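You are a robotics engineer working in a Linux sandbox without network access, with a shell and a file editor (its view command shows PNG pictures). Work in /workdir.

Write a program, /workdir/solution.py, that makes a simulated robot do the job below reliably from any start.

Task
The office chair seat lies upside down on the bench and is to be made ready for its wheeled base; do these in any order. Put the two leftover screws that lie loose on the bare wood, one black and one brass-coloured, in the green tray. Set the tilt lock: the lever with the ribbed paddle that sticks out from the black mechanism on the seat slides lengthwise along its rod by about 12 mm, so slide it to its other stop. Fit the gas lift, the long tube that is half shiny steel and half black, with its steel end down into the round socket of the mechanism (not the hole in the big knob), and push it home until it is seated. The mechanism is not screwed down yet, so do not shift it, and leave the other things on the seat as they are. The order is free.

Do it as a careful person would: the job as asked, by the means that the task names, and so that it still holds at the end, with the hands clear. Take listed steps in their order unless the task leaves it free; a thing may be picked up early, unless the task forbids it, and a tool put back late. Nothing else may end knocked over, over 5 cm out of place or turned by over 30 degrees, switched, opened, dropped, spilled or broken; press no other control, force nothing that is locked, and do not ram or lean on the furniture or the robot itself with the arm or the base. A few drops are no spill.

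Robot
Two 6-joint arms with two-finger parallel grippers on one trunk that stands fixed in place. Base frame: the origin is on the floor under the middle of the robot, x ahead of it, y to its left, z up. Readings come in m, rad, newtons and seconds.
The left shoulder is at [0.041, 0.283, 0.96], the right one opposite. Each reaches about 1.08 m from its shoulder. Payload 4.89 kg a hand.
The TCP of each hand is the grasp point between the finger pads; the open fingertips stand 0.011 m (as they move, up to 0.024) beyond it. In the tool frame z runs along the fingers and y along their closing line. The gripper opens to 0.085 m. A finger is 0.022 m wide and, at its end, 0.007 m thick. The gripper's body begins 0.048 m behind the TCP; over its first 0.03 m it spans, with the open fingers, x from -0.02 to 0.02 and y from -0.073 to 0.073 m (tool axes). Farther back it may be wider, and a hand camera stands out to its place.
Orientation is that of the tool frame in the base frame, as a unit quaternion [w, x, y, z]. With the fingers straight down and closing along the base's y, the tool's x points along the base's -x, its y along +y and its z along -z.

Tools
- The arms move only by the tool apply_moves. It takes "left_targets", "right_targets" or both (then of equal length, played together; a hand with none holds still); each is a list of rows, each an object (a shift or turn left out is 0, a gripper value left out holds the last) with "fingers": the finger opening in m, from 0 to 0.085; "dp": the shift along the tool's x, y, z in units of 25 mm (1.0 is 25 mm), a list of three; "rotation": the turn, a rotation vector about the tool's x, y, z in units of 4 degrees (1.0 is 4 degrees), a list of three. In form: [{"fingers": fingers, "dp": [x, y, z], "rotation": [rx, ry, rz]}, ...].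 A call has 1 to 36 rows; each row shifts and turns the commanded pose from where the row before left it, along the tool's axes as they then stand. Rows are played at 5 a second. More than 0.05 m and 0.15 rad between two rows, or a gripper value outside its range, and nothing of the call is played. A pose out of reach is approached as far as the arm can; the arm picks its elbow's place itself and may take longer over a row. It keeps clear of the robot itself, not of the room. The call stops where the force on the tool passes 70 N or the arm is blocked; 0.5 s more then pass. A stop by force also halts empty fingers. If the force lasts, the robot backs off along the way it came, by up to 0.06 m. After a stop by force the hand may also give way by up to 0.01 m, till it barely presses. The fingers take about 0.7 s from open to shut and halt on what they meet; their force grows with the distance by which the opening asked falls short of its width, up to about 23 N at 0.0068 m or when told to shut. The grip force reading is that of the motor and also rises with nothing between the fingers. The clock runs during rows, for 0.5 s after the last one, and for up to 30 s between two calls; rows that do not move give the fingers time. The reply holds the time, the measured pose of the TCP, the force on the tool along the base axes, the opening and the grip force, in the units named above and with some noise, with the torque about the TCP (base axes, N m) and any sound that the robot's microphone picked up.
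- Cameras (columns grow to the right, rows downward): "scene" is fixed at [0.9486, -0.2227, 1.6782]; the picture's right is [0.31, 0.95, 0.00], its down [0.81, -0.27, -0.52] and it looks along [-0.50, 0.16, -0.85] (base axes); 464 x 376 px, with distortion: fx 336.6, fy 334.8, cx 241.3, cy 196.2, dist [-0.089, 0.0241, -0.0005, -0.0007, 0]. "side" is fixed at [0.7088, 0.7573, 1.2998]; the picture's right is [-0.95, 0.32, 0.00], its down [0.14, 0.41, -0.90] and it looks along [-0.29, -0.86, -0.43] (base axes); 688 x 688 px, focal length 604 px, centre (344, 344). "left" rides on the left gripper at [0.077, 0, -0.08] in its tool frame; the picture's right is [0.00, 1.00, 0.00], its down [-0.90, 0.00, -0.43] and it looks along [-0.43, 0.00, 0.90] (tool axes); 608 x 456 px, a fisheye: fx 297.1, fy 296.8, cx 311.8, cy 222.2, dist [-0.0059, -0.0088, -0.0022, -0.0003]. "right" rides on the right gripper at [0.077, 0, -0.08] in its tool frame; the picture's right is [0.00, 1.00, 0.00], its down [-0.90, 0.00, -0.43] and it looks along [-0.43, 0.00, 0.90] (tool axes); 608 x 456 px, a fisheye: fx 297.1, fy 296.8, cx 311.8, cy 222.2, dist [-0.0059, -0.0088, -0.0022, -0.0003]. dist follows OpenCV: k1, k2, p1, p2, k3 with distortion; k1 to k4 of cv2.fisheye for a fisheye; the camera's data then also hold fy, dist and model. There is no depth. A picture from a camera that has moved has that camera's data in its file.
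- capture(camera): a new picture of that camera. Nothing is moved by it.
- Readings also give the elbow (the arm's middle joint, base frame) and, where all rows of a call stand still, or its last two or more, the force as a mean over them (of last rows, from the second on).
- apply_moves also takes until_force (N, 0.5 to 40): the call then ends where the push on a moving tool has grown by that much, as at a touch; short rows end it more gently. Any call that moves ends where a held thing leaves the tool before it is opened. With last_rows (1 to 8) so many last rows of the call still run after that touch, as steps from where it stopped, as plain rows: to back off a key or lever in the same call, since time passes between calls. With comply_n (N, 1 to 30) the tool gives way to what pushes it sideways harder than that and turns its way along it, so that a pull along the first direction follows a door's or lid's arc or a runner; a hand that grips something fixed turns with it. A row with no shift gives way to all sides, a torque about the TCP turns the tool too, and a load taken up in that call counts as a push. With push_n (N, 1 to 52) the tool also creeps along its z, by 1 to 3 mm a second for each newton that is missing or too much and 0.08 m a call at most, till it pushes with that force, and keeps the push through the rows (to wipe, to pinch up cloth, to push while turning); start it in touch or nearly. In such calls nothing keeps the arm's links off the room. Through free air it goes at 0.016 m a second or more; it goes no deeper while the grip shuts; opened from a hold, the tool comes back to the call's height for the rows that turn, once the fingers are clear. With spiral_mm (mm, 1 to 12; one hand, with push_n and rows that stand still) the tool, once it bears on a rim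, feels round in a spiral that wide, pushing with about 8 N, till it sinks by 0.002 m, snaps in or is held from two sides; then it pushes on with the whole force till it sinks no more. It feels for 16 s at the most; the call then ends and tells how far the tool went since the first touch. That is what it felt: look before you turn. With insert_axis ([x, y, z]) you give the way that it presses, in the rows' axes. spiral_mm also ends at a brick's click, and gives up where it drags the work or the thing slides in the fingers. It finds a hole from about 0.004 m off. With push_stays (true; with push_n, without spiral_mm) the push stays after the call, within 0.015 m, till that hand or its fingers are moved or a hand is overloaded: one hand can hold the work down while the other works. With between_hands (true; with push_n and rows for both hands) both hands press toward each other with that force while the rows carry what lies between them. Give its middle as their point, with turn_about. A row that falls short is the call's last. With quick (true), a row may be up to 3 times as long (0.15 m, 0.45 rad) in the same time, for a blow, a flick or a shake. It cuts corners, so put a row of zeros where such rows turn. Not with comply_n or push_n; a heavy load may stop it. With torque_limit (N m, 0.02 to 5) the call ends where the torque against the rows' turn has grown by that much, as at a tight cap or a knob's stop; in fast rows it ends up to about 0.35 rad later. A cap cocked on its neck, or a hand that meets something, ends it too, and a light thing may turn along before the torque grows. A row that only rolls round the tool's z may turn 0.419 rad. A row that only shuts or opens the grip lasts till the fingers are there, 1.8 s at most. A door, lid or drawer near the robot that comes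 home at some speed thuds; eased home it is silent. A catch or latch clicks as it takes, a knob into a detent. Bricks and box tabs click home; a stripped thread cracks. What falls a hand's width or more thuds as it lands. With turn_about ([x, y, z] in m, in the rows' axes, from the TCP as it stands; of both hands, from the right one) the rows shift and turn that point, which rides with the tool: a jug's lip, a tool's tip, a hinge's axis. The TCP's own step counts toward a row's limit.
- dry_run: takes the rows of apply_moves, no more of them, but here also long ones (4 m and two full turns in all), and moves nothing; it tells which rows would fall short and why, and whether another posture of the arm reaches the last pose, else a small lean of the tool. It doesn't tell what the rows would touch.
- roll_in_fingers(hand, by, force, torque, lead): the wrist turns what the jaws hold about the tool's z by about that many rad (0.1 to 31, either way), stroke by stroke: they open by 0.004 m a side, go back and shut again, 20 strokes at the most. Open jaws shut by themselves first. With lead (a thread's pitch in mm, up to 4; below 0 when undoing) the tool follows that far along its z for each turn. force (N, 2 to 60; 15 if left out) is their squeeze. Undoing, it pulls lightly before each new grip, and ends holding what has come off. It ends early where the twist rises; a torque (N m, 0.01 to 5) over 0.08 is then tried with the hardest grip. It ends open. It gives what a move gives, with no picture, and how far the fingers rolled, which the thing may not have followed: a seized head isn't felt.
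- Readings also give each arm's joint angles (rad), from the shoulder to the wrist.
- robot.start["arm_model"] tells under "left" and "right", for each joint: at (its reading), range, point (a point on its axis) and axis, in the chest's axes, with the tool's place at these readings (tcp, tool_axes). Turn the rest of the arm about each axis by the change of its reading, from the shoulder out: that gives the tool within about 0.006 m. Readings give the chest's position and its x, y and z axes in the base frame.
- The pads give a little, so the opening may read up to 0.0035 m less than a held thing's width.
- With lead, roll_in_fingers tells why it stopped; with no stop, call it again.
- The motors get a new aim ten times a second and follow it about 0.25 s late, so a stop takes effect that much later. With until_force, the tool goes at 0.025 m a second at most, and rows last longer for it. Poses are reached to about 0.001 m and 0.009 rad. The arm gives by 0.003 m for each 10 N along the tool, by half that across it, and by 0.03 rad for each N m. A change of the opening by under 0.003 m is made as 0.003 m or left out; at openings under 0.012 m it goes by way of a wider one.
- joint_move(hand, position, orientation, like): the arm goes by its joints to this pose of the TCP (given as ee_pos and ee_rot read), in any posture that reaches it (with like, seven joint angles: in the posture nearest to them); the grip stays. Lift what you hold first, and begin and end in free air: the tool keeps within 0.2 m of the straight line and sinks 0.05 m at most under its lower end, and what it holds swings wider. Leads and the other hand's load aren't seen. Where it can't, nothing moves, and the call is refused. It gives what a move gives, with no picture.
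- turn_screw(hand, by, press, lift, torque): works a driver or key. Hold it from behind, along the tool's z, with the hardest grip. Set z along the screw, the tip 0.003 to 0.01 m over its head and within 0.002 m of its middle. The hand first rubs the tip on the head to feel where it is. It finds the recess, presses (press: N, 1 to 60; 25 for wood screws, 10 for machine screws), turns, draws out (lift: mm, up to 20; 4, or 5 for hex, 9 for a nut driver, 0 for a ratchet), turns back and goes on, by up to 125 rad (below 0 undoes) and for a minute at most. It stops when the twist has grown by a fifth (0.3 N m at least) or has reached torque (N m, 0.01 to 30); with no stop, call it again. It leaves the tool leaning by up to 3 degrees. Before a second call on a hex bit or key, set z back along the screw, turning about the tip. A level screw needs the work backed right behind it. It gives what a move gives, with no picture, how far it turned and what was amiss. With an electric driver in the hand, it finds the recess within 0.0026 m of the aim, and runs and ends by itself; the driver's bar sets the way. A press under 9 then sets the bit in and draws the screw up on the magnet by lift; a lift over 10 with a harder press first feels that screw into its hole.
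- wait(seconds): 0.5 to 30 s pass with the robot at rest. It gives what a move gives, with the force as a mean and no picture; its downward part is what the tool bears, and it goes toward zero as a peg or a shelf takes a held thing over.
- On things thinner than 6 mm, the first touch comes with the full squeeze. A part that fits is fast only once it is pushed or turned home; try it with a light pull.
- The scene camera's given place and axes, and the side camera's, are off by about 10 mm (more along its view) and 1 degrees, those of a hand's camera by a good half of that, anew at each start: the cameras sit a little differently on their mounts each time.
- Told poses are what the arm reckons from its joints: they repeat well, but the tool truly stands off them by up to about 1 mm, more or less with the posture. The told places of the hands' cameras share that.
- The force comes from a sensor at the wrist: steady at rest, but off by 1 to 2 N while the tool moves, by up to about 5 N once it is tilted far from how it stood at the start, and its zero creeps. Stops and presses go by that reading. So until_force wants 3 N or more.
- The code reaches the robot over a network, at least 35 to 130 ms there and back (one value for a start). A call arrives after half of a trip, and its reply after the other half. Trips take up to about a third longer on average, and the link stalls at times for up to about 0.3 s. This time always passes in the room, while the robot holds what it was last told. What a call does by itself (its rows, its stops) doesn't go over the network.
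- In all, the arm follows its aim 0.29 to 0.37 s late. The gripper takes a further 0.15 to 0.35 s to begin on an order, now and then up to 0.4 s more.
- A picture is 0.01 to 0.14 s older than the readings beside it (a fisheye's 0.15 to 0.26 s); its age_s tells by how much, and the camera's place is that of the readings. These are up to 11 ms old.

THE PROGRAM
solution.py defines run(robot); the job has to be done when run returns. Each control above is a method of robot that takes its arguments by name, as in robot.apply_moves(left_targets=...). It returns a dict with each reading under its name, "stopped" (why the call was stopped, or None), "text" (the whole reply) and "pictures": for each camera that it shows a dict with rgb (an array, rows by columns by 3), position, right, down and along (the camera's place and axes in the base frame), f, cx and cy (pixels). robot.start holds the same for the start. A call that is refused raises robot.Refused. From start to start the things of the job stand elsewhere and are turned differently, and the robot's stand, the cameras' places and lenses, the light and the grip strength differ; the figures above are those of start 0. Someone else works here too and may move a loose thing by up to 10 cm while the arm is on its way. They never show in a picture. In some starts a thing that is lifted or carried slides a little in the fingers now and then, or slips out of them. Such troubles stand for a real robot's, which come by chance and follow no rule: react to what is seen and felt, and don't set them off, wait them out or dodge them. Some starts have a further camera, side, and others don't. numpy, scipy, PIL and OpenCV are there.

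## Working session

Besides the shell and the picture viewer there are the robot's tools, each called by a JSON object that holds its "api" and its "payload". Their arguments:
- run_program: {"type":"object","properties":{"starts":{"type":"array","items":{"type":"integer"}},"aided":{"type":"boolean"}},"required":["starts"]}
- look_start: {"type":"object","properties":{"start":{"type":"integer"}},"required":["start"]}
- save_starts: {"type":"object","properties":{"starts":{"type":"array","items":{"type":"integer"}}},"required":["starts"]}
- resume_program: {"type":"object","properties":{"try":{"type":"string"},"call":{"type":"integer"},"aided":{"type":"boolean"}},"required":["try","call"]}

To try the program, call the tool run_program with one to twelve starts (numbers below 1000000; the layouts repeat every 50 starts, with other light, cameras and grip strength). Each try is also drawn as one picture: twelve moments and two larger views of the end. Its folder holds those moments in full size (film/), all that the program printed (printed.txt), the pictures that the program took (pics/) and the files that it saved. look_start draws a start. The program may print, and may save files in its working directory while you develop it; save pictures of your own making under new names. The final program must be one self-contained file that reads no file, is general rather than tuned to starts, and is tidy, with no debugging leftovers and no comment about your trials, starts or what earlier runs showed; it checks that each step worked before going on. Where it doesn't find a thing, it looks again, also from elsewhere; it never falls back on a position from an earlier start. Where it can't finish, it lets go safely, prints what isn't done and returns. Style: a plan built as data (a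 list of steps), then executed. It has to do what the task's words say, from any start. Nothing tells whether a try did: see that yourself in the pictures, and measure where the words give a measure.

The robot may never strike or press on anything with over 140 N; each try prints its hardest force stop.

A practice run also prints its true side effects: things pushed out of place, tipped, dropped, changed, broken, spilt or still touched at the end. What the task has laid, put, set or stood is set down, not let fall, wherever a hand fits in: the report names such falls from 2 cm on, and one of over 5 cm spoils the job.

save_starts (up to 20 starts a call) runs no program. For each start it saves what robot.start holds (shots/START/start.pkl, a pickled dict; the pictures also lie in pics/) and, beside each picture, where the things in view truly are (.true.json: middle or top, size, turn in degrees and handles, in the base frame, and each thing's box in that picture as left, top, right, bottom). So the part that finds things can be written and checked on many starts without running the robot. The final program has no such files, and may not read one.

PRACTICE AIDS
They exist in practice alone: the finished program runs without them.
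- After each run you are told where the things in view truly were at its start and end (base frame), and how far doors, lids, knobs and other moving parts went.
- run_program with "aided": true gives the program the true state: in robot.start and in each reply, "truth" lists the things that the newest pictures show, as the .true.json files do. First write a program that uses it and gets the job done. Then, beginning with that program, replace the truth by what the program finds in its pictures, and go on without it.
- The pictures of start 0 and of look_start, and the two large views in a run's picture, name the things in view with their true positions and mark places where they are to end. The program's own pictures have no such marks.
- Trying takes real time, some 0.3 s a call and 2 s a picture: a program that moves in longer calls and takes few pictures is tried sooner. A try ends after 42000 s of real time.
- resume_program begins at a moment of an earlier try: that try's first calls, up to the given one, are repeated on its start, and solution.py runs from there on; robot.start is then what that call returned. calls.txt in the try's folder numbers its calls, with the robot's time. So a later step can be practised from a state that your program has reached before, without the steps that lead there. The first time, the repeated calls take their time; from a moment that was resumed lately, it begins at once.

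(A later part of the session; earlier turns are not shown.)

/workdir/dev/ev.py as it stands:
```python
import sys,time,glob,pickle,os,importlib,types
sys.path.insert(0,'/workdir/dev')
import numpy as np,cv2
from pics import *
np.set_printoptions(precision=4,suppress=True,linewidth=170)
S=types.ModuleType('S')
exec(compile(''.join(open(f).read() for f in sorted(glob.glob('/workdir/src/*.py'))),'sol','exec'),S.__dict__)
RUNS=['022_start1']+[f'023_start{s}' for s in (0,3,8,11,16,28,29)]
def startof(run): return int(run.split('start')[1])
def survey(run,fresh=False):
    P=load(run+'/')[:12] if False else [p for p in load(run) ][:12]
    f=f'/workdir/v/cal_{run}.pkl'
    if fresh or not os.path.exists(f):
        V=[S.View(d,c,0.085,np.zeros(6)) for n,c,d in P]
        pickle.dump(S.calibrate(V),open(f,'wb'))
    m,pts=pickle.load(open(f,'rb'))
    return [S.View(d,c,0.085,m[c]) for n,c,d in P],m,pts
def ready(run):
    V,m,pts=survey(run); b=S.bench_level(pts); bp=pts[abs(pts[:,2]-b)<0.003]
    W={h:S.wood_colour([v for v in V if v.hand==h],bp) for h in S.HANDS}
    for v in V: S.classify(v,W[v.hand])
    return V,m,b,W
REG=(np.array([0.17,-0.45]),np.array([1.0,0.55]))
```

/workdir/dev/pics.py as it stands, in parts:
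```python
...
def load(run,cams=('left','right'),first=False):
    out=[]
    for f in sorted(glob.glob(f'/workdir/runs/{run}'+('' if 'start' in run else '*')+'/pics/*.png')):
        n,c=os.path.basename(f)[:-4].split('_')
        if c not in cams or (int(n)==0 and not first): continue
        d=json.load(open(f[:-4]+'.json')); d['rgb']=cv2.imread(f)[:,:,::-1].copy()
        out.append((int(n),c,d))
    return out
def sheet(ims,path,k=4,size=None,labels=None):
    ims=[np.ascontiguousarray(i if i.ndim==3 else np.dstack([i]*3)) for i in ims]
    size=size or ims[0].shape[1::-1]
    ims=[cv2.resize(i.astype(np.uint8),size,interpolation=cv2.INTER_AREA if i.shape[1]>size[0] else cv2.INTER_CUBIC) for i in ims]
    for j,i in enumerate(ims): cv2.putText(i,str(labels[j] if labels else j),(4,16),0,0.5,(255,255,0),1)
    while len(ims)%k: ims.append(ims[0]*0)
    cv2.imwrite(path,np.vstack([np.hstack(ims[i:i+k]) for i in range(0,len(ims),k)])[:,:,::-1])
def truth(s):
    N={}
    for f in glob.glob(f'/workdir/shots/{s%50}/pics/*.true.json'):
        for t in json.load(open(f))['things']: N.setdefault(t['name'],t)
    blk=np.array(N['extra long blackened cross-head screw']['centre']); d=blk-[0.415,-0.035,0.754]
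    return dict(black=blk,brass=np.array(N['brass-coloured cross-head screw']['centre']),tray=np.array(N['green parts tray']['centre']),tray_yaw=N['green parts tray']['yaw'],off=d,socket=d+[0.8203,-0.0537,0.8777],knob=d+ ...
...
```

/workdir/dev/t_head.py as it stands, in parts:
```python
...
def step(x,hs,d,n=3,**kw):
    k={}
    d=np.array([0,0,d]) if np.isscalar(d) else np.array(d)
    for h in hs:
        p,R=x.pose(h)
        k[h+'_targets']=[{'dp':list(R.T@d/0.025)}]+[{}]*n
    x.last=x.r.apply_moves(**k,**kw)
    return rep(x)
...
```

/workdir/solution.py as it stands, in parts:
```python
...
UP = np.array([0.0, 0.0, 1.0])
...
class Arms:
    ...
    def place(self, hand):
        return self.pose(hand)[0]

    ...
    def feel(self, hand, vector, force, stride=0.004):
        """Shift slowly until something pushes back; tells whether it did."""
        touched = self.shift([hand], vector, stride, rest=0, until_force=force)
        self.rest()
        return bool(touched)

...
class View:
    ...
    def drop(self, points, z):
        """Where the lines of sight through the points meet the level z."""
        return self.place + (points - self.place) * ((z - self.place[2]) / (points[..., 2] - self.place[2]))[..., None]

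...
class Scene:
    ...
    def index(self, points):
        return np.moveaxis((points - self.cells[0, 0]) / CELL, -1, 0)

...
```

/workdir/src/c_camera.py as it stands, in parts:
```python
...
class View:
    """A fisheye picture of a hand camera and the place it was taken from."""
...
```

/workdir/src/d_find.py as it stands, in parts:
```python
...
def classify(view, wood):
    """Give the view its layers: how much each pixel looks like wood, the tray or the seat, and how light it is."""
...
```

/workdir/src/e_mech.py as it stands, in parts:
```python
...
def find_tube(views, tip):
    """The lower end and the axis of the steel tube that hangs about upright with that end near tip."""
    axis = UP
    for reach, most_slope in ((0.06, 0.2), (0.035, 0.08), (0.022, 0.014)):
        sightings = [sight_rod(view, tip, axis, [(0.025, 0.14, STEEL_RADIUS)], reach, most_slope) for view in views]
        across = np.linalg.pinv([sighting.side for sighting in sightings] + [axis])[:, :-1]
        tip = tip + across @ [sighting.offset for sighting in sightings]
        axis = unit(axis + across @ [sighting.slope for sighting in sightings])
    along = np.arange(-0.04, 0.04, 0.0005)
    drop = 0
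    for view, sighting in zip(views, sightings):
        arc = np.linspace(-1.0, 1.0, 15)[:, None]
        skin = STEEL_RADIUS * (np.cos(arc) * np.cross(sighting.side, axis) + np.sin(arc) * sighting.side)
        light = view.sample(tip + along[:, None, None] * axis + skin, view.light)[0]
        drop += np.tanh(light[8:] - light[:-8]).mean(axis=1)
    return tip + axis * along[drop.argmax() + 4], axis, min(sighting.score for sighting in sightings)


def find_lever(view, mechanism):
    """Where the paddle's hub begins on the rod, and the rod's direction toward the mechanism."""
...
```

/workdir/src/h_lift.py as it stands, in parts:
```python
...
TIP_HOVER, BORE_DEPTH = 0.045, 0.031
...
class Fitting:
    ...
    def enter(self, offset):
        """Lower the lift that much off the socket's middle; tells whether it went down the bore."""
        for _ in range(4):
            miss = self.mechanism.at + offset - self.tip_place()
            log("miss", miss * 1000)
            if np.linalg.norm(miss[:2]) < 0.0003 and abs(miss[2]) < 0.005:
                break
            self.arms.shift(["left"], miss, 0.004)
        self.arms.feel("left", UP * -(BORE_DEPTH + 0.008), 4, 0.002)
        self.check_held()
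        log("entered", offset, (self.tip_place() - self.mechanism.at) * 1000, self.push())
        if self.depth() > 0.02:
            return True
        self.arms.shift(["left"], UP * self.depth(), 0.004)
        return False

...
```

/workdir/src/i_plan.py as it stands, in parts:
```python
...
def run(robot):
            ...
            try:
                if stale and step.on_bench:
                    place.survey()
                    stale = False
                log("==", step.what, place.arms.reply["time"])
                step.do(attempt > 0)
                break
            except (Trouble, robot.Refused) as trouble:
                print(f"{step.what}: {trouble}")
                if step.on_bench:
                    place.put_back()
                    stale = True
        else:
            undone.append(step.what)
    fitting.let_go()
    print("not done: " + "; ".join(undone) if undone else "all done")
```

View /workdir/runs/024_start0/film.png

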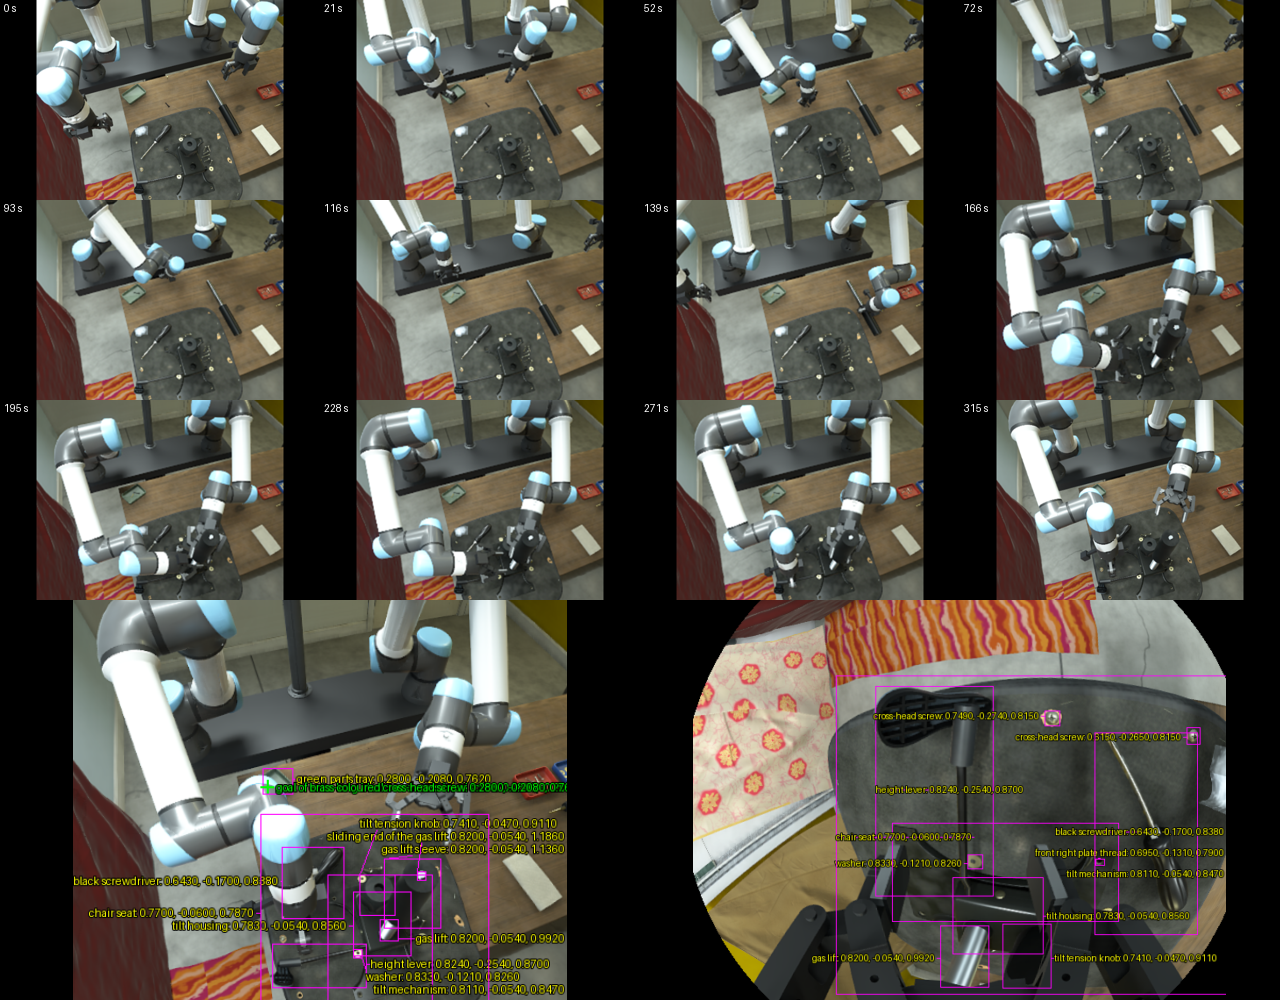

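```bash
cd /workdir; cat >> dev/ev.py <<'E'
def views_of(run,nums,opening=0.085):
    V,m,b,W=ready(run); out=[]
    for n,c,d in load(run):
        if n in nums:
            v=S.View(d,c,opening,m[c]); S.classify(v,W[c]); out.append(v)
    return out
E
dev/py - <<'E'
from pics import *
P=load('024_start0')[12:]
print([(p[0],p[1]) for p in P])
sheet([p[2]['rgb'] for p in P],'/workdir/v/a.png',5,(380,285),[f'{p[0]} {p[1]}' for p in P])
E
```

```text
[(27, 'right'), (41, 'right'), (48, 'right'), (51, 'right'), (55, 'right'), (65, 'right'), (72, 'right'), (75, 'right'), (79, 'left'), (81, 'left'), (96, 'right'), (98, 'right'), (167, 'right'), (199, 'right')]
```

View /workdir/v/a.png

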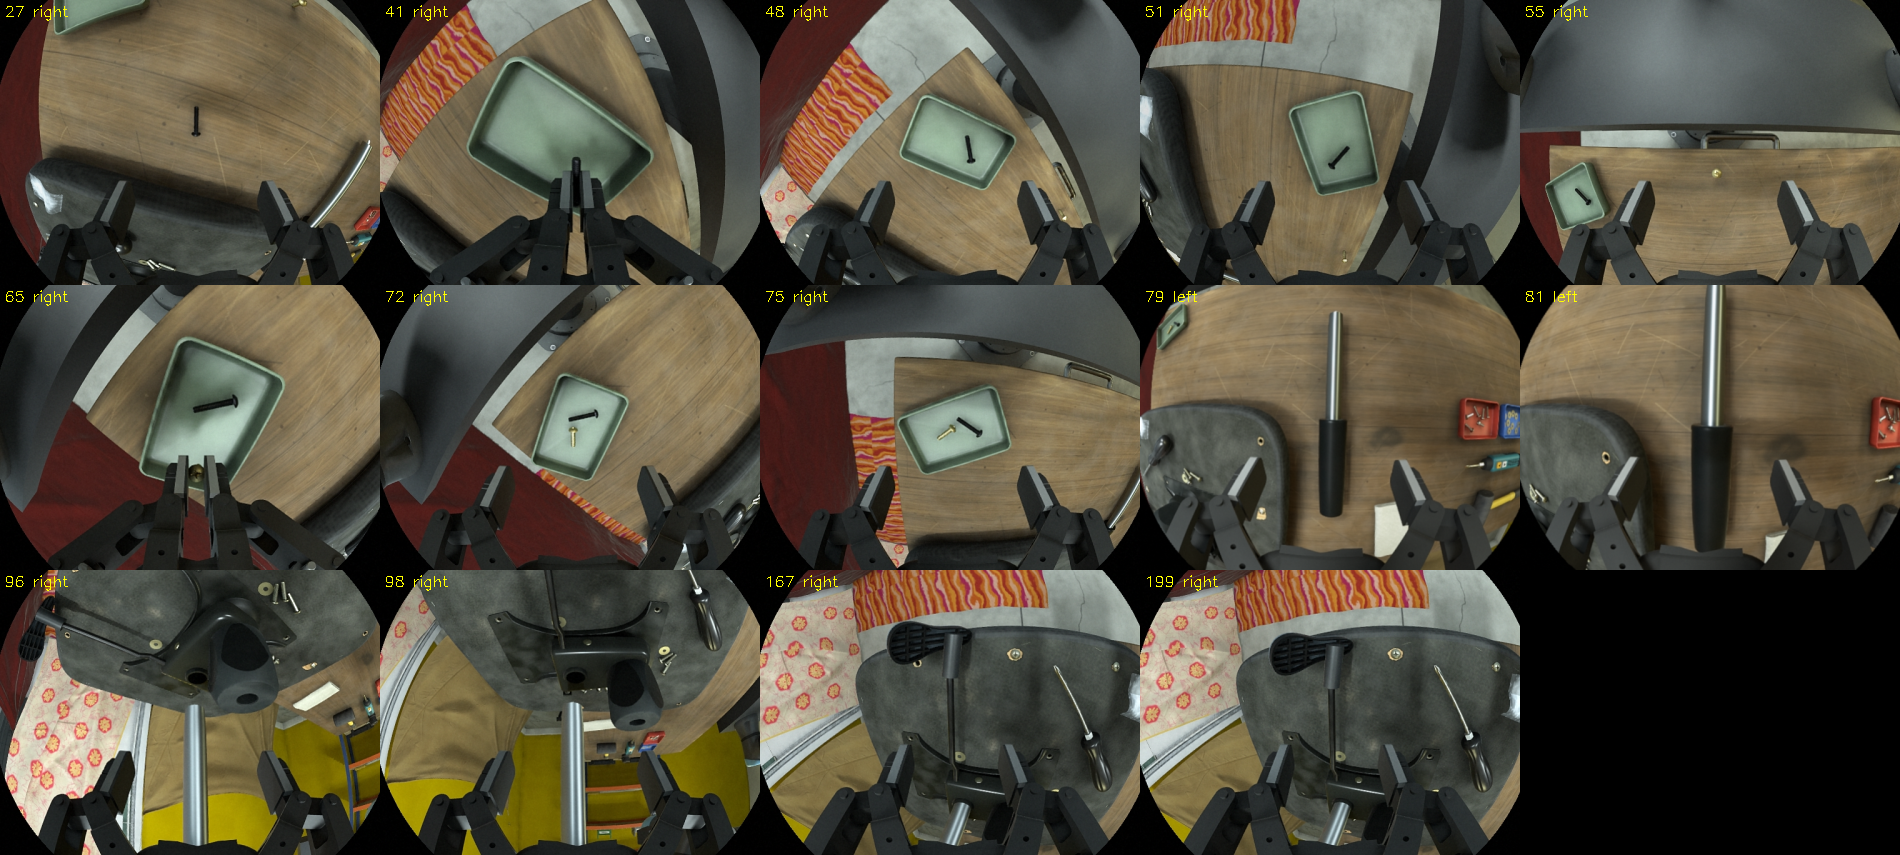

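```bash
cd /workdir; python3 - <<'E'
p='/workdir/src/e_mech.py'; s=open(p).read()
s=s.replace('''        drop += np.tanh(light[8:] - light[:-8]).mean(axis=1)
    return tip + axis * along[drop.argmax() + 4], axis, min(sighting.score for sighting in sightings)
''','''        drop += np.tanh(light[8:] - light[:-8]).mean(axis=1)
    top = np.flatnonzero(drop >= 0.5 * drop.max())[-1]
    end = max(range(max(top - 12, 0), top + 1), key=drop.__getitem__)
    return tip + axis * along[end + 4], axis, min(sighting.score for sighting in sightings)
''')
open(p,'w').write(s)
p='/workdir/src/i_plan.py'; s=open(p).read()
a=s.index('def log'); b=s.index('def run')
s=s[:a]+'''def brief(x):
    if isinstance(x, dict):
        return "{" + " ".join(f"{k}:{brief(v)}" for k, v in x.items()) + "}"
    if isinstance(x, (tuple, list)):
        return "(" + " ".join(map(brief, x)) + ")"
    if isinstance(x, np.ndarray):
        return "[" + " ".join(f"{v:.4g}" if abs(v) > 1e-4 else "0" for v in x.ravel().round(4)) + "]"
    return f"{x:.4g}" if isinstance(x, (float, np.floating)) else str(x)


def log(*a):
    with open("log.txt", "a") as file:
        file.write(" ".join(map(brief, a)) + "\\n")


'''+s[b:]
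s=s.replace('''                print(f"{step.what}: {trouble}")
''','''                print(f"{step.what}: {trouble}")
                log("TROUBLE", trouble, place.arms.reply["stopped"])
''')
open(p,'w').write(s)
p='/workdir/src/h_lift.py'; s=open(p).read()
s=s.replace('''        self.arms.feel("left", UP * -(BORE_DEPTH + 0.008), 4, 0.002)
''','''        self.arms.feel("left", UP * -(BORE_DEPTH + 0.035), 4, 0.002)
''')
open(p,'w').write(s)
E
cat src/*.py > solution.py
cat > /tmp/m3.py <<'E'
from ev import *
vs=views_of('024_start0',(96,98)); T=truth(0)
rng=np.random.default_rng(0)
for i in range(8):
    e=rng.uniform(-.02,.02,3)*(i>0)
    print(e,S.find_tube(vs,T['socket']+[0,0,.045]+e))
E
dev/py /tmp/m3.py
```

```text
[ 0. -0. -0.] (array([ 0.8246, -0.0545,  0.9267]), array([-0.0159,  0.0017,  0.9999]), np.float32(0.5725645))
[-0.0193  0.0125  0.0165] (array([ 0.8246, -0.0544,  0.9267]), array([-0.0166,  0.    ,  0.9999]), np.float32(0.5059547))
[0.0043 0.0092 0.0017] (array([ 0.8245, -0.0544,  0.9269]), array([-0.0165, -0.0014,  0.9999]), np.float32(0.5584296))
[ 0.0174  0.0126 -0.0199] (array([ 0.8246, -0.0549,  0.9268]), array([-0.0172,  0.0056,  0.9998]), np.float32(0.5151721))
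[ 0.0143 -0.0187  0.0092] (array([ 0.8246, -0.0545,  0.9268]), array([-0.0169, -0.0006,  0.9999]), np.float32(0.53899753))
[-0.013   0.0145  0.0017] (array([ 0.8246, -0.0545,  0.9268]), array([-0.0165,  0.0008,  0.9999]), np.float32(0.5641061))
[-0.008  -0.0031 -0.0189] (array([ 0.8246, -0.0548,  0.9268]), array([-0.0179,  0.0051,  0.9998]), np.float32(0.5195486))
[-0.015   0.0068  0.0059] (array([ 0.8246, -0.0546,  0.9266]), array([-0.0158,  0.0032,  0.9999]), np.float32(0.5516597))
```

{"api": "run_program", "payload": {"starts": [3,9,11,29]}}

```text
start 3: the program ran to its end; ended at 262 s after 137 calls; force stops 0; side effects: none; picture: runs/025_start3/film.png
truly, at the start (base frame, m): extra long blackened cross-head screw middle [0.515, -0.085, 0.754], turned -90.0 degrees; green parts tray middle [0.396, -0.143, 0.762], turned 91.0 degrees; brass-coloured cross-head screw middle [0.61, 0.169, 0.764], turned 20.0 degrees; tilt housing middle [0.882, -0.103, 0.856], turned to -0.0 degrees (shut 0.0, open 14.0); gas lift middle [0.585, 0.216, 0.775], turned 90.0 degrees; gas lift sleeve middle [0.729, 0.216, 0.775], turned to 0.0 degrees (shut 0.0, open 360.0); scrap of clear wrapping film middle [0.666, -0.275, 0.83], its own corners [[0.646, -0.238, 0.825], [0.636, -0.307, 0.825], [0.685, -0.309, 0.825], [0.694, -0.251, 0.825]], 87% lying open; sliding end of the gas lift middle [0.78, 0.216, 0.775], slid to 0.0005 (shut 0.0, open 0.085); black screwdriver middle [0.743, -0.22, 0.838], turned -147.0 degrees; cross-head screw middle [0.808, 0.09, 0.815], turned -90.0 degrees; cross-head screw middle [0.715, -0.315, 0.815], turned -90.0 degrees; tilt tension knob middle [0.84, -0.097, 0.911], turned to 360.0 degrees (shut 0.0, open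 1080.0); long cross-head screw middle [0.756, -0.058, 0.829], turned -37.0 degrees; cross-head screw middle [0.859, 0.013, 0.829], turned 62.0 degrees; washer middle [0.769, -0.099, 0.826], turned -90.0 degrees; cross-head screw middle [0.754, -0.081, 0.829], turned -62.0 degrees
truly, at the end (base frame, m): extra long blackened cross-head screw middle [0.396, -0.123, 0.758], turned -93.0 degrees; green parts tray middle [0.396, -0.143, 0.762], turned 91.0 degrees; brass-coloured cross-head screw middle [0.402, -0.158, 0.759], turned -74.0 degrees; tilt lock slide of the height lever middle [0.943, -0.048, 0.861], slid to 0.012 (shut 0.0, open 0.012); tilt housing middle [0.881, -0.103, 0.856], turned to -0.0 degrees (shut 0.0, open 14.0); height lever middle [0.924, -0.303, 0.87], turned to -0.0 degrees (shut 0.0, open 25.0); gas lift sleeve middle [0.919, -0.103, 1.136], turned to 0.1 degrees (shut 0.0, open 360.0); sliding end of the gas lift middle [0.919, -0.103, 1.186], slid to 0.001 (shut 0.0, open 0.085); cross-head screw middle [0.849, -0.324, 0.815], turned -90.0 degrees; gas lift middle [0.919, -0.103, 0.992], turned 64.0 degrees; washer middle [0.933, -0.171, 0.826], turned -90.0 degrees; tilt tension knob middle [0.839, -0.096, 0.911], turned to 360.0 degrees (shut 0.0, open 1080.0); front right plate thread middle [0.794, -0.181, 0.79], slid to -0.0 (shut 0.0, open 0.0); tilt mechanism middle [0.91, -0.103, 0.847], turned -93.0 degrees; cross-head screw middle [0.715, -0.315, 0.815], turned -90.0 degrees; black screwdriver middle [0.743, -0.22, 0.838], turned -147.0 degrees
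truly, parts that move: tilt housing turns from 0 (shut) to 14 (open) degrees: -0 at the start, -0 to -0 on the way, -0 at the end; gas lift sleeve turns from 0 (shut) to 360 (open) degrees: 0 at the start, 0 to 0.1 on the way, 0.1 at the end; sliding end of the gas lift slides from 0 (shut) to 85 (open) mm: 0.5 at the start, 0.4 to 1 on the way, 1 at the end; tilt tension knob turns from 0 (shut) to 1080 (open) degrees: 360 at the start, 360 to 360 on the way, 360 at the end; height lever turns from 0 (shut) to 25 (open) degrees: -0 at the start, -0 to -0 on the way, -0 at the end; tilt lock slide of the height lever slides from 0 (shut) to 12 (open) mm: 0 at the start, 0 to 12 on the way, 12 at the end; front right plate thread slides from 0 (shut) to 0 (open) mm: -0 at the start, -0 to -0 on the way, -0 at the end; gas lift release pin slides from 0 (shut) to 7 (open) mm: -0 at the start, -0 to -0 on the way, -0 at the end
all done

start 9: the program ran to its end; ended at 254 s after 130 calls; force stops 0; side effects: none; picture: runs/025_start9/film.png
truly, at the start (base frame, m): extra long blackened cross-head screw middle [0.415, -0.035, 0.754], turned -90.0 degrees; green parts tray middle [0.273, -0.045, 0.762], turned 139.0 degrees; brass-coloured cross-head screw middle [0.48, -0.015, 0.764], turned -105.0 degrees; tilt housing middle [0.782, -0.053, 0.856], turned to -0.0 degrees (shut 0.0, open 14.0); scrap of clear wrapping film middle [0.566, -0.225, 0.83], its own corners [[0.546, -0.188, 0.825], [0.536, -0.257, 0.825], [0.585, -0.259, 0.825], [0.594, -0.201, 0.825]], 87% lying open; cross-head screw middle [0.615, -0.265, 0.815], turned -90.0 degrees; cross-head screw middle [0.708, 0.14, 0.815], turned -90.0 degrees; long cross-head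 screw middle [0.656, -0.008, 0.829], turned -37.0 degrees; gas lift middle [0.485, 0.266, 0.775], turned 90.0 degrees; tilt tension knob middle [0.74, -0.047, 0.911], turned to 360.0 degrees (shut 0.0, open 1080.0); gas lift sleeve middle [0.629, 0.266, 0.775], turned to 0.0 degrees (shut 0.0, open 360.0); cross-head screw middle [0.654, -0.031, 0.829], turned -62.0 degrees; cross-head screw middle [0.665, -0.037, 0.829], turned -78.0 degrees; cross-head screw middle [0.759, 0.063, 0.829], turned 62.0 degrees; black screwdriver middle [0.643, -0.17, 0.838], turned -147.0 degrees; cross-head screw middle [0.754, 0.042, 0.829], turned 18.0 degrees
truly, at the end (base frame, m): extra long blackened cross-head screw middle [0.26, -0.032, 0.758], turned -48.0 degrees; green parts tray middle [0.273, -0.045, 0.762], turned 139.0 degrees; brass-coloured cross-head screw middle [0.3, -0.073, 0.758], turned 111.0 degrees; tilt housing middle [0.781, -0.053, 0.856], turned to -0.0 degrees (shut 0.0, open 14.0); height lever middle [0.823, -0.253, 0.87], turned to -0.0 degrees (shut 0.0, open 25.0); gas lift sleeve middle [0.819, -0.054, 1.136], turned to 0.3 degrees (shut 0.0, open 360.0); sliding end of the gas lift middle [0.819, -0.054, 1.186], slid to 0.001 (shut 0.0, open 0.085); cross-head screw middle [0.749, -0.274, 0.815], turned -90.0 degrees; gas lift middle [0.819, -0.054, 0.992], turned 64.0 degrees; washer middle [0.833, -0.121, 0.826], turned -90.0 degrees; tilt tension knob middle [0.739, -0.047, 0.911], turned to 360.0 degrees (shut 0.0, open 1080.0); front right plate thread middle [0.694, -0.131, 0.79], slid to -0.0 (shut 0.0, open 0.0); tilt mechanism middle [0.81, -0.053, 0.847], turned -94.0 degrees; cross-head screw middle [0.615, -0.265, 0.815], turned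 -90.0 degrees; black screwdriver middle [0.643, -0.17, 0.838], turned -147.0 degrees; chair seat middle [0.769, -0.06, 0.787], turned -90.0 degrees
truly, parts that move: tilt housing turns from 0 (shut) to 14 (open) degrees: -0 at the start, -0 to -0 on the way, -0 at the end; tilt tension knob turns from 0 (shut) to 1080 (open) degrees: 360 at the start, 360 to 360 on the way, 360 at the end; gas lift sleeve turns from 0 (shut) to 360 (open) degrees: 0 at the start, 0 to 0.3 on the way, 0.3 at the end; sliding end of the gas lift slides from 0 (shut) to 85 (open) mm: 0.5 at the start, 0.4 to 1.1 on the way, 1 at the end; height lever turns from 0 (shut) to 25 (open) degrees: -0 at the start, -0 to -0 on the way, -0 at the end; left front armrest thread slides from 0 (shut) to 0 (open) mm: -0 at the start, -0 to -0 on the way, -0 at the end; tilt lock slide of the height lever slides from 0 (shut) to 12 (open) mm: 0 at the start, 0 to 0 on the way, 0 at the end; right rear armrest thread slides from 0 (shut) to 0 (open) mm: -0 at the start, -0 to -0 on the way, -0 at the end
all done

start 11: the program ran to its end; ended at 267 s after 139 calls; force stops 0; side effects: none; picture: runs/025_start11/film.png
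truly, at the start (base frame, m): extra long blackened cross-head screw middle [0.465, -0.085, 0.754], turned -90.0 degrees; green parts tray middle [0.283, -0.283, 0.762], turned 82.0 degrees; brass-coloured cross-head screw middle [0.433, -0.12, 0.764], turned -45.0 degrees; tilt housing middle [0.832, -0.103, 0.856], turned to -0.0 degrees (shut 0.0, open 14.0); scrap of clear wrapping film middle [0.616, -0.275, 0.83], its own corners [[0.596, -0.238, 0.825], [0.586, -0.307, 0.825], [0.635, -0.309, 0.825], [0.644, -0.251, 0.825]], 87% lying open; cross-head screw middle [0.665, -0.315, 0.815], turned -90.0 degrees; left front armrest thread middle [0.625, 0.1, 0.79], slid to -0.0 (shut 0.0, open 0.0); black screwdriver middle [0.693, -0.22, 0.838], turned -147.0 degrees; long cross-head screw middle [0.706, -0.058, 0.829], turned -37.0 degrees; cross-head screw middle [0.799, -0.324, 0.815], turned -90.0 degrees; cross-head screw middle [0.704, -0.081, 0.829], turned -62.0 degrees; tilt tension knob middle [0.79, -0.097, 0.911], turned to 360.0 degrees (shut 0.0, open 1080.0); cross-head screw middle [0.758, 0.09, 0.815], turned -90.0 degrees; cross-head screw middle [0.715, -0.087, 0.829], turned -78.0 degrees; height lever middle [0.874, -0.315, 0.87], turned to -0.0 degrees (shut 0.0, open 25.0); gas lift middle [0.535, 0.216, 0.775], turned 90.0 degrees
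truly, at the end (base frame, m): extra long blackened cross-head screw middle [0.288, -0.263, 0.758], turned -77.0 degrees; green parts tray middle [0.283, -0.283, 0.762], turned 82.0 degrees; brass-coloured cross-head screw middle [0.288, -0.303, 0.759], turned -85.0 degrees; tilt housing middle [0.831, -0.102, 0.856], turned to -0.0 degrees (shut 0.0, open 14.0); height lever middle [0.874, -0.302, 0.87], turned to -0.0 degrees (shut 0.0, open 25.0); gas lift sleeve middle [0.869, -0.102, 1.136], turned to 0.1 degrees (shut 0.0, open 360.0); sliding end of the gas lift middle [0.869, -0.102, 1.186], slid to 0.001 (shut 0.0, open 0.085); cross-head screw middle [0.799, -0.324, 0.815], turned -90.0 degrees; gas lift middle [0.869, -0.102, 0.992], turned 64.0 degrees; washer middle [0.883, -0.171, 0.826], turned -90.0 degrees; tilt tension knob middle [0.789, -0.096, 0.911], turned to 360.0 degrees (shut 0.0, open 1080.0); front right plate thread middle [0.745, -0.181, 0.79], slid to -0.0 (shut 0.0, open 0.0); tilt mechanism middle [0.86, -0.102, 0.847], turned -93.0 degrees; cross-head screw middle [0.665, -0.315, 0.815], turned -90.0 degrees; black screwdriver middle [0.693, -0.22, 0.838], turned -147.0 degrees; chair seat middle [0.82, -0.11, 0.787], turned -90.0 degrees
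truly, parts that move: tilt housing turns from 0 (shut) to 14 (open) degrees: -0 at the start, -0 to -0 on the way, -0 at the end; left front armrest thread slides from 0 (shut) to 0 (open) mm: -0 at the start, -0 to -0 on the way, -0 at the end; tilt tension knob turns from 0 (shut) to 1080 (open) degrees: 360 at the start, 360 to 360 on the way, 360 at the end; height lever turns from 0 (shut) to 25 (open) degrees: -0 at the start, -0 to -0 on the way, -0 at the end; gas lift sleeve turns from 0 (shut) to 360 (open) degrees: 0 at the start, 0 to 0.1 on the way, 0.1 at the end; sliding end of the gas lift slides from 0 (shut) to 85 (open) mm: 0.5 at the start, 0.2 to 1 on the way, 1 at the end; tilt lock slide of the height lever slides from 0 (shut) to 12 (open) mm: 0 at the start, 0 to 0 on the way, 0 at the end; front right plate thread slides from 0 (shut) to 0 (open) mm: -0 at the start, -0 to -0 on the way, -0 at the end
all done

start 29: the program ran to its end; ended at 263 s after 132 calls; force stops 0; side effects: none; picture: runs/025_start29/film.png
truly, at the start (base frame, m): extra long blackened cross-head screw middle [0.515, -0.035, 0.754], turned -90.0 degrees; green parts tray middle [0.499, -0.22, 0.762], turned 159.0 degrees; brass-coloured cross-head screw middle [0.591, 0.309, 0.764], turned 106.0 degrees; tilt housing middle [0.882, -0.053, 0.856], turned to -0.0 degrees (shut 0.0, open 14.0); gas lift middle [0.585, 0.266, 0.775], turned 90.0 degrees; scrap of clear wrapping film middle [0.666, -0.225, 0.83], its own corners [[0.646, -0.188, 0.825], [0.636, -0.257, 0.825], [0.685, -0.259, 0.825], [0.694, -0.201, 0.825]], 87% lying open; gas lift sleeve middle [0.729, 0.266, 0.775], turned to 0.0 degrees (shut 0.0, open 360.0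); black screwdriver middle [0.743, -0.17, 0.838], turned -147.0 degrees; cross-head screw middle [0.715, -0.265, 0.815], turned -90.0 degrees; cross-head screw middle [0.808, 0.14, 0.815], turned -90.0 degrees; sliding end of the gas lift middle [0.78, 0.266, 0.775], slid to 0.0005 (shut 0.0, open 0.085); long cross-head screw middle [0.756, -0.008, 0.829], turned -37.0 degrees; cross-head screw middle [0.754, -0.031, 0.829], turned -62.0 degrees; tilt tension knob middle [0.84, -0.047, 0.911], turned to 360.0 degrees (shut 0.0, open 1080.0); washer middle [0.769, -0.049, 0.826], turned -90.0 degrees; cross-head screw middle [0.765, -0.037, 0.829], turned -78.0 degrees
truly, at the end (base frame, m): extra long blackened cross-head screw middle [0.48, -0.214, 0.758], turned -92.0 degrees; green parts tray middle [0.499, -0.22, 0.762], turned 159.0 degrees; brass-coloured cross-head screw middle [0.52, -0.237, 0.758], turned 12.0 degrees; tilt lock slide of the height lever middle [0.943, 0.002, 0.861], slid to 0.012 (shut 0.0, open 0.012); tilt housing middle [0.882, -0.053, 0.856], turned to -0.0 degrees (shut 0.0, open 14.0); height lever middle [0.924, -0.253, 0.87], turned to -0.0 degrees (shut 0.0, open 25.0); gas lift sleeve middle [0.92, -0.054, 1.136], turned to -0.1 degrees (shut 0.0, open 360.0); sliding end of the gas lift middle [0.92, -0.054, 1.186], slid to 0.001 (shut 0.0, open 0.085); cross-head screw middle [0.849, -0.274, 0.815], turned -90.0 degrees; gas lift middle [0.92, -0.054, 0.992], turned 63.0 degrees; washer middle [0.933, -0.121, 0.826], turned -90.0 degrees; tilt tension knob middle [0.84, -0.047, 0.911], turned to 360.0 degrees (shut 0.0, open 1080.0); right rear armrest thread middle [0.977, -0.27, 0.79], slid to -0.0 (shut 0.0, open 0.0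); front right plate thread middle [0.795, -0.131, 0.79], slid to -0.0 (shut 0.0, open 0.0); tilt mechanism middle [0.911, -0.053, 0.847], turned -94.0 degrees; cross-head screw middle [0.715, -0.265, 0.815], turned -90.0 degrees
truly, parts that move: tilt housing turns from 0 (shut) to 14 (open) degrees: -0 at the start, -0 to -0 on the way, -0 at the end; gas lift sleeve turns from 0 (shut) to 360 (open) degrees: 0 at the start, -0.1 to 0.1 on the way, -0.1 at the end; sliding end of the gas lift slides from 0 (shut) to 85 (open) mm: 0.5 at the start, 0.4 to 1 on the way, 1 at the end; tilt tension knob turns from 0 (shut) to 1080 (open) degrees: 360 at the start, 360 to 360 on the way, 360 at the end; front right plate thread slides from 0 (shut) to 0 (open) mm: -0 at the start, -0 to -0 on the way, -0 at the end; height lever turns from 0 (shut) to 25 (open) degrees: -0 at the start, -0 to -0 on the way, -0 at the end; left front armrest thread slides from 0 (shut) to 0 (open) mm: -0 at the start, -0 to -0 on the way, -0 at the end; gas lift release pin slides from 0 (shut) to 7 (open) mm: -0 at the start, -0 to -0 on the way, -0 at the end
all done
```

```bash
cd /workdir; cp solution.py v/sol_025.py; cat runs/025_start9/log.txt | cut -c1-250; for s in 3 11 29; do echo "#### $s"; grep -v "^press\|^miss\|^slide" runs/025_start$s/log.txt | cut -c1-220; grep "^slide" runs/025_start$s/log.txt | awk '{printf "%s:%s%s ",$2,$3,($NF=="click"?"c":"")}'; echo; done
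```

```text
scene 0.75 ([0.275 -0.045 0.775] 139.2 0.7804) ([0.541 0.2645 0.775] 0.8 0.7864) ([0.82 -0.053 0.878] -4 0.9943) {black:([0.4145 -0.035 0.755] 18 False 0.7196) brass:([0.479 -0.0155 0.776] 0 True 0.7448)}
== put the black screw in the tray 24.8
close black right 18 0 ([0.4151 -0.0344 0.755] 18 False 0.885) [0.6 0.6 0]
touch [-0.6 -0.3 -1.608] [-0.38 -0.18 1.01]
gripped 0.0056 [-0.7 -0.5 -0.5084] [-0.27 -0.1 0.54]
tray ([0.2715 -0.047 0.775] 139.2 0.6267) [-3.5 -2 0] release [0.2597 -0.0329 0.7788] 60 -1 4
lowered [0.1467 -0.0199 -0.2791] 0.0056
in tray black ([0.273 -0.046 0.775] 139.2 0.9183) ([0.2607 -0.031 0.757] 60 False 0.8951)
== put the brass screw in the tray 80.7
close brass right 0 -15 ([0.4782 -0.0149 0.776] 0 True 0.8207) [-0.8 0.6 0]
gripped 0.0112 [0.1669 0.8 -0.3296] [-0.61 0.33 0.77]
tray ([0.2735 -0.0455 0.775] 139.2 0.6315) [0.5 0.5 0] release [0.2961 -0.0536 0.7892] 30 -0.9659 4
lowered [0.4602 1.14 2.131] 0.0112
in tray brass ([0.272 -0.0455 0.775] 139.2 0.911) ([0.301 -0.0725 0.757] 0 False 0.75)
== stand the gas lift in the socket 117.9
lift close 0 ([0.5405 0.2665 0.775] -8.882e-16 0.6509) [-0.5 2 0] ([0.5405 0.265 0.775] 0.8 0.8095)
tube [1.435 1.652 2.5] [-0.0022 -0.0014 1] 0.3994 (([-2 -2.2 0] 0.8054) ([-0.4 -2.6 0] 0.7927))
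socket [0.8198 -0.054 0.878] tip [0.8211 -0.052 0.9251]
miss [-0.6916 -0.5927 -4.329]
miss [0.2084 0.1073 -0.1294]
entered [0 0 0] [-0.0296 0.2342 -30.47] -8.67
== push the gas lift home 171.9
press 0.003 -0.77 0.03057
press 0.001108 2.93 0.03177
steel 0.0276 [-2.44 0.95 1.26] [1.06 0.59 6.4] heard: snap
press -0.002072 2.74 0.03057
press -0.001096 0.86 0.03057
press -0.003 -4.6 0.03057
press -0.003 -10.1 0.03057
press -0.00184 -13.67 0.03047
pulled -13.67 9.921e-05 heard: snap
press 0.003 -10.12 0.03047
press 0.003 -4.74 0.03047
press 0.001896 -0.98 0.03047
== slide the tilt lock 199.3
lever ([0.8153 -0.257 0.8652] 83.83 0.4254) [0.107 -7.829 0.2169]
press 0.003 4.47 0.03047
press 0.003 9.93 0.03057
press 0.002028 13.47 0.03057
press 0.000612 15.25 0.03067
rod 0.0076 [0.0043 -0.5514 0.5023] [0.69 -0.31 0.25]
slide 0.1 2.8 [-1.45 -2.71 2.09] [4.26 1 16.71] 
slide 0.3 5.2 [-3.49 -4.92 2.33] [4.38 1.17 16.63] 
slide 1.4 6.3 [-2.29 -6.13 2.07] [4.23 1.28 16.62] 
slide 3.8 4 [-1.61 -3.88 2.11] [4.16 1.07 16.6] 
slide 4 3.3 [-1.42 -3.23 2.16] [4.12 1.08 16.58] 
slide 5.4 3.9 [-2.91 -3.67 2.63] [4.14 1.12 16.47] 
slide 6.7 3.6 [-2.72 -3.43 2.46] [4.08 1.16 16.46] 
slide 7.1 3.6 [-1.24 -3.52 2.25] [3.94 1.12 16.55] 
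slide 8.5 3.6 [-2.3 -3.46 1.88] [3.97 1.14 16.43] 
slide 11 1 [-2.17 -0.84 1.52] [3.96 0.96 16.42] heard: click
slide 11.1 -0.7 [-2.49 0.91 1.57] [3.94 0.84 16.45] heard: click
slide 11.9 1.4 [-1.13 -1.37 1.88] [3.79 1.03 16.47] heard: click
slide 12 3.7 [-1.33 -3.63 2.1] [3.76 1.16 16.51] heard: click
slide 12 6.4 [-3.46 -6.19 2.38] [3.83 1.29 16.4] heard: click
slide 12 9.6 [-2.72 -9.41 2.43] [3.76 1.58 16.39] heard: click
press -0.003 9.79 0.03106
press -0.003 4.3 0.03106
press -0.00172 1.01 0.03106
lever ([0.8159 -0.2444 0.8651] 84.04 0.3962) [0.6857 4.746 0.118]
#### 3
scene 0.7503 ([0.3965 -0.142 0.7753] 91.6 0.8893) ([0.64 0.215 0.7753] 0.8 0.7664) ([0.919 -0.104 0.8783] -4 0.9936) {black:([0.5145 -0.0845 0.7553] 18 False 0.7578) brass:([0.609 0.169 0.7763] 0 True 0.8228)}
== put the black screw in the tray 23.9
close black right 18 0 ([0.5144 -0.0846 0.7553] 18 False 0.8712) [-0.1 -0.1 0]
touch [0.95 0.15 -1.698] [-0.02 -0.08 0.19]
gripped 0.0058 [0.55 0.05 -0.5982] [-0.13 -0.06 0.03]
tray ([0.393 -0.143 0.7753] 91.8 0.6612) [-3.5 -1 0] release [0.3966 -0.1221 0.779] 15 -1 4
lowered [-0.0017 -0.3236 0.1377] 0.0058
in tray black ([0.3955 -0.143 0.7753] 91.6 0.9315) ([0.3958 -0.1224 0.7573] 18 False 0.8811)
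== put the brass screw in the tray 78.9
close brass left 0 0 ([0.6089 0.1689 0.7763] 0 True 0.8688) [-0.1 -0.1 0]
gripped 0.0115 [0.15 -0.45 -0.5982] [-0.2 -0.65 0.06]
tray ([0.396 -0.1425 0.7753] 91.8 0.5472) [0.5 0.5 0] release [0.4073 -0.1636 0.7859] -0 -0.866 4
lowered [0.0086 0.12 1.823] 0.0115
in tray brass ([0.3945 -0.144 0.7753] 91.6 0.9304) ([0.4025 -0.1577 0.7573] 12 False 0.8362)
== stand the gas lift in the socket 119.8
lift close 0 ([0.6405 0.2155 0.7753] 0.8 0.6525) [0.5001 0.4791 0] ([0.6405 0.2139 0.7753] 0.8 0.8174)
tube [2.587 -0.0303 4.499] [-0.01 0.0009 0.9999] 0.4774 (([-1 -0.4 0] 0.8313) ([0.2 -2 0] 0.8096))
socket [0.9196 -0.1034 0.8783] tip [0.922 -0.1036 0.9278]
entered [0 0 0] [-0.5504 -0.0309 -30.98] -8.21
== push the gas lift home 171.7
steel 0.0275 [0.59 1.12 1.68] [3.44 -1.94 -0.01] heard: snap
pulled -13.6 0.0001016 heard: snap
== slide the tilt lock 200.9
lever ([0.9159 -0.3062 0.8658] 83.96 0.4532) [0.8841 -7.683 0.5226]
rod 0.0077 [0.157 0.2875 0.2068] [1.78 -0.3 0.54]
lever ([0.9157 -0.2936 0.8654] 82.56 0.3571) [0.6446 4.936 0.109]
0:2.6 0.1:3.2 0.3:6.2 1.4:6.1 3.2:3.8 4.3:3 5.4:3.2 6.2:3.2 7.5:3.2 8.3:3.2 11.7:1c 11.8:-0.9c 12.1:2c 12.1:6.1c 12.1:6.4c 12.1:9.6c 
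#### 11
scene 0.7497 ([0.286 -0.282 0.7747] 80.8 0.6096) ([0.5905 0.215 0.7747] -8.882e-16 0.7928) ([0.8695 -0.104 0.8777] -4 0.9871) {black:([0.4655 -0.0845 0.7547] 18 False 0.7264) brass:([0.4325 -0.1205 0.7757] 0 True 0.8129)
== put the black screw in the tray 24.3
close black right 18 0 ([0.4654 -0.0846 0.7547] 18 False 0.8251) [-0.1 -0.1 0]
touch [-0.05 0.75 -1.396] [0.03 -0.17 0.85]
gripped 0.0057 [0.15 0.75 -0.3957] [0.48 -0.17 0.12]
tray ([0.281 -0.283 0.7747] 81.6 0.5364) [-5 -1 0] release [0.2891 -0.2614 0.7785] 30 -1 4
lowered [-0.1025 -0.7822 0.9765] 0.0057
in tray black ([0.2825 -0.283 0.7747] 81.6 0.7445) ([0.2884 -0.2624 0.7567] 30 False 0.8655)
== put the brass screw in the tray 80.7
close brass right 0 0 ([0.4317 -0.1206 0.7757] 0 True 0.8562) [-0.8 -0.1 0]
gripped 0.0111 [-0.6 -0.15 -0.3957] [0.44 0.22 0.36]
tray ([0.283 -0.2825 0.7747] 81.6 0.3217) [0.5 0.5 0] release [0.2903 -0.3028 0.7858] -0 -0.866 4
lowered [1.131 -0.0528 1.771] 0.0111
in tray brass ([0.2815 -0.2825 0.7747] 81.6 0.7291) ([0.2888 -0.3025 0.7567] 0 False 0.7924)
== stand the gas lift in the socket 117.5
lift close 0 ([0.5905 0.2155 0.7747] -8.882e-16 0.6682) [0 0.5 0] ([0.5905 0.214 0.7747] 0.8 0.8277)
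tube [0.0402 1.42 2.5] [0.0028 -0.0077 1] 0.4816 (([-1.2 -0.6 0] 0.7381) ([-0.2 -1.8 0] 0.6797))
socket [0.8696 -0.1038 0.8777] tip [0.8694 -0.1023 0.9257]
entered [0 0 0] [-0.2829 0.4949 -31.26] -8.47
== push the gas lift home 175.2
steel 0.0275 [-2.44 0.3 2.01] [4.55 -0.17 2.64] heard: snap
pulled -15.97 0.0004907 heard: snap
== slide the tilt lock 205.3
lever ([0.8658 -0.3055 0.8651] 84.06 0.3839) [0.8326 -6.565 0.4543]
rod 0.0076 [0.342 0.029 1.178] [0.79 0.02 1.34]
lever ([0.8664 -0.2927 0.865] 84.06 0.3585) [1.402 6.223 0.3532]
0.1:2.2 0.2:4.6 0.5:6.8 1.4:5.2 3.5:2.9 4.5:2.9 5.5:2.7 6.3:2.7 7.8:2.3 8.5:2.7 11.3:-0c 11.8:0.4c 11.8:1.9c 11.9:4.4c 11.9:6.9c 11.9:9.3c 
#### 29
scene 0.7487 ([0.499 -0.221 0.7737] 159.2 0.8376) ([0.6415 0.2645 0.7737] 0.8 0.7834) ([0.919 -0.0545 0.8767] -5 0.9818) {black:([0.5145 -0.036 0.7537] 18 False 0.6999) brass:([0.5895 0.309 0.7747] 0 True 0.8133)}
== put the black screw in the tray 24
close black right 18 0 ([0.5165 -0.0354 0.7537] 18 False 0.8531) [2 0.6 0]
touch [0.3 -0.5 -0.5293] [0.06 0.62 1.14]
gripped 0.0055 [-0.1 -0.5 0.1707] [-0.05 0.52 0.76]
tray ([0.498 -0.2205 0.7737] 158.4 0.5095) [-1 0.5 0] release [0.4801 -0.2144 0.7781] 15 -1 4
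lowered [-0.0294 0.198 0.2619] 0.0055
in tray black ([0.4995 -0.222 0.7737] 159.2 0.9096) ([0.4816 -0.2133 0.7557] 18 False 0.8626)
== put the brass screw in the tray 79.8
close brass left -90 -15 ([0.5908 0.3082 0.7747] 0 True 0.9023) [1.3 -0.8 0]
gripped 0.0112 [0.15 0.6331 0.1495] [-0.06 -0.44 0.23]
tray ([0.5 -0.219 0.7737] 159.2 0.7408) [0.5 3 0] release [0.516 -0.2381 0.7886] -105 -0.9659 4
lowered [0.9338 -0.5546 1.385] 0.0112
in tray brass ([0.4985 -0.219 0.7737] 159.2 0.8906) ([0.5212 -0.2362 0.7557] 78 False 0.8108)
== stand the gas lift in the socket 126.6
lift close 0 ([0.6405 0.265 0.7737] 0.8 0.6825) [-1 0.5 0] ([0.6405 0.265 0.7737] 0.8 0.8258)
tube [0.9256 1.965 2] [-0.0077 -0.0094 0.9999] 0.4522 (([1.2 0 0] 0.7897) ([1.2 -1 0] 0.7433))
socket [0.9204 -0.0544 0.8767] tip [0.9203 -0.0526 0.9238]
entered [0 0 0] [-0.3231 -0.393 -30.1] -7.63
== push the gas lift home 177.8
steel 0.0275 [0.81 1.58 1.76] [3.7 0.37 5.23] heard: snap
pulled -14.02 -6.465e-08 heard: snap
== slide the tilt lock 204.8
lever ([0.9165 -0.2571 0.8653] 83.48 0.4693) [4.088 -7.631 1.589]
rod 0.0077 [-0.266 -0.2952 0.6091] [0.02 -0.11 0.12]
lever ([0.9165 -0.244 0.8649] 82.61 0.4363) [4.139 5.429 1.235]
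0.1:3 0.2:3.3 0.4:6.6 2:5.8 3.7:3.5 5.2:3.4 5.4:3.1 6.8:3.5 7.6:3.7 9.2:3.7 10.7:2.3 12.4:0.9c 12.4:2.2c 12.4:5.6c 12.4:7.4c 12.4:10.5c 
```

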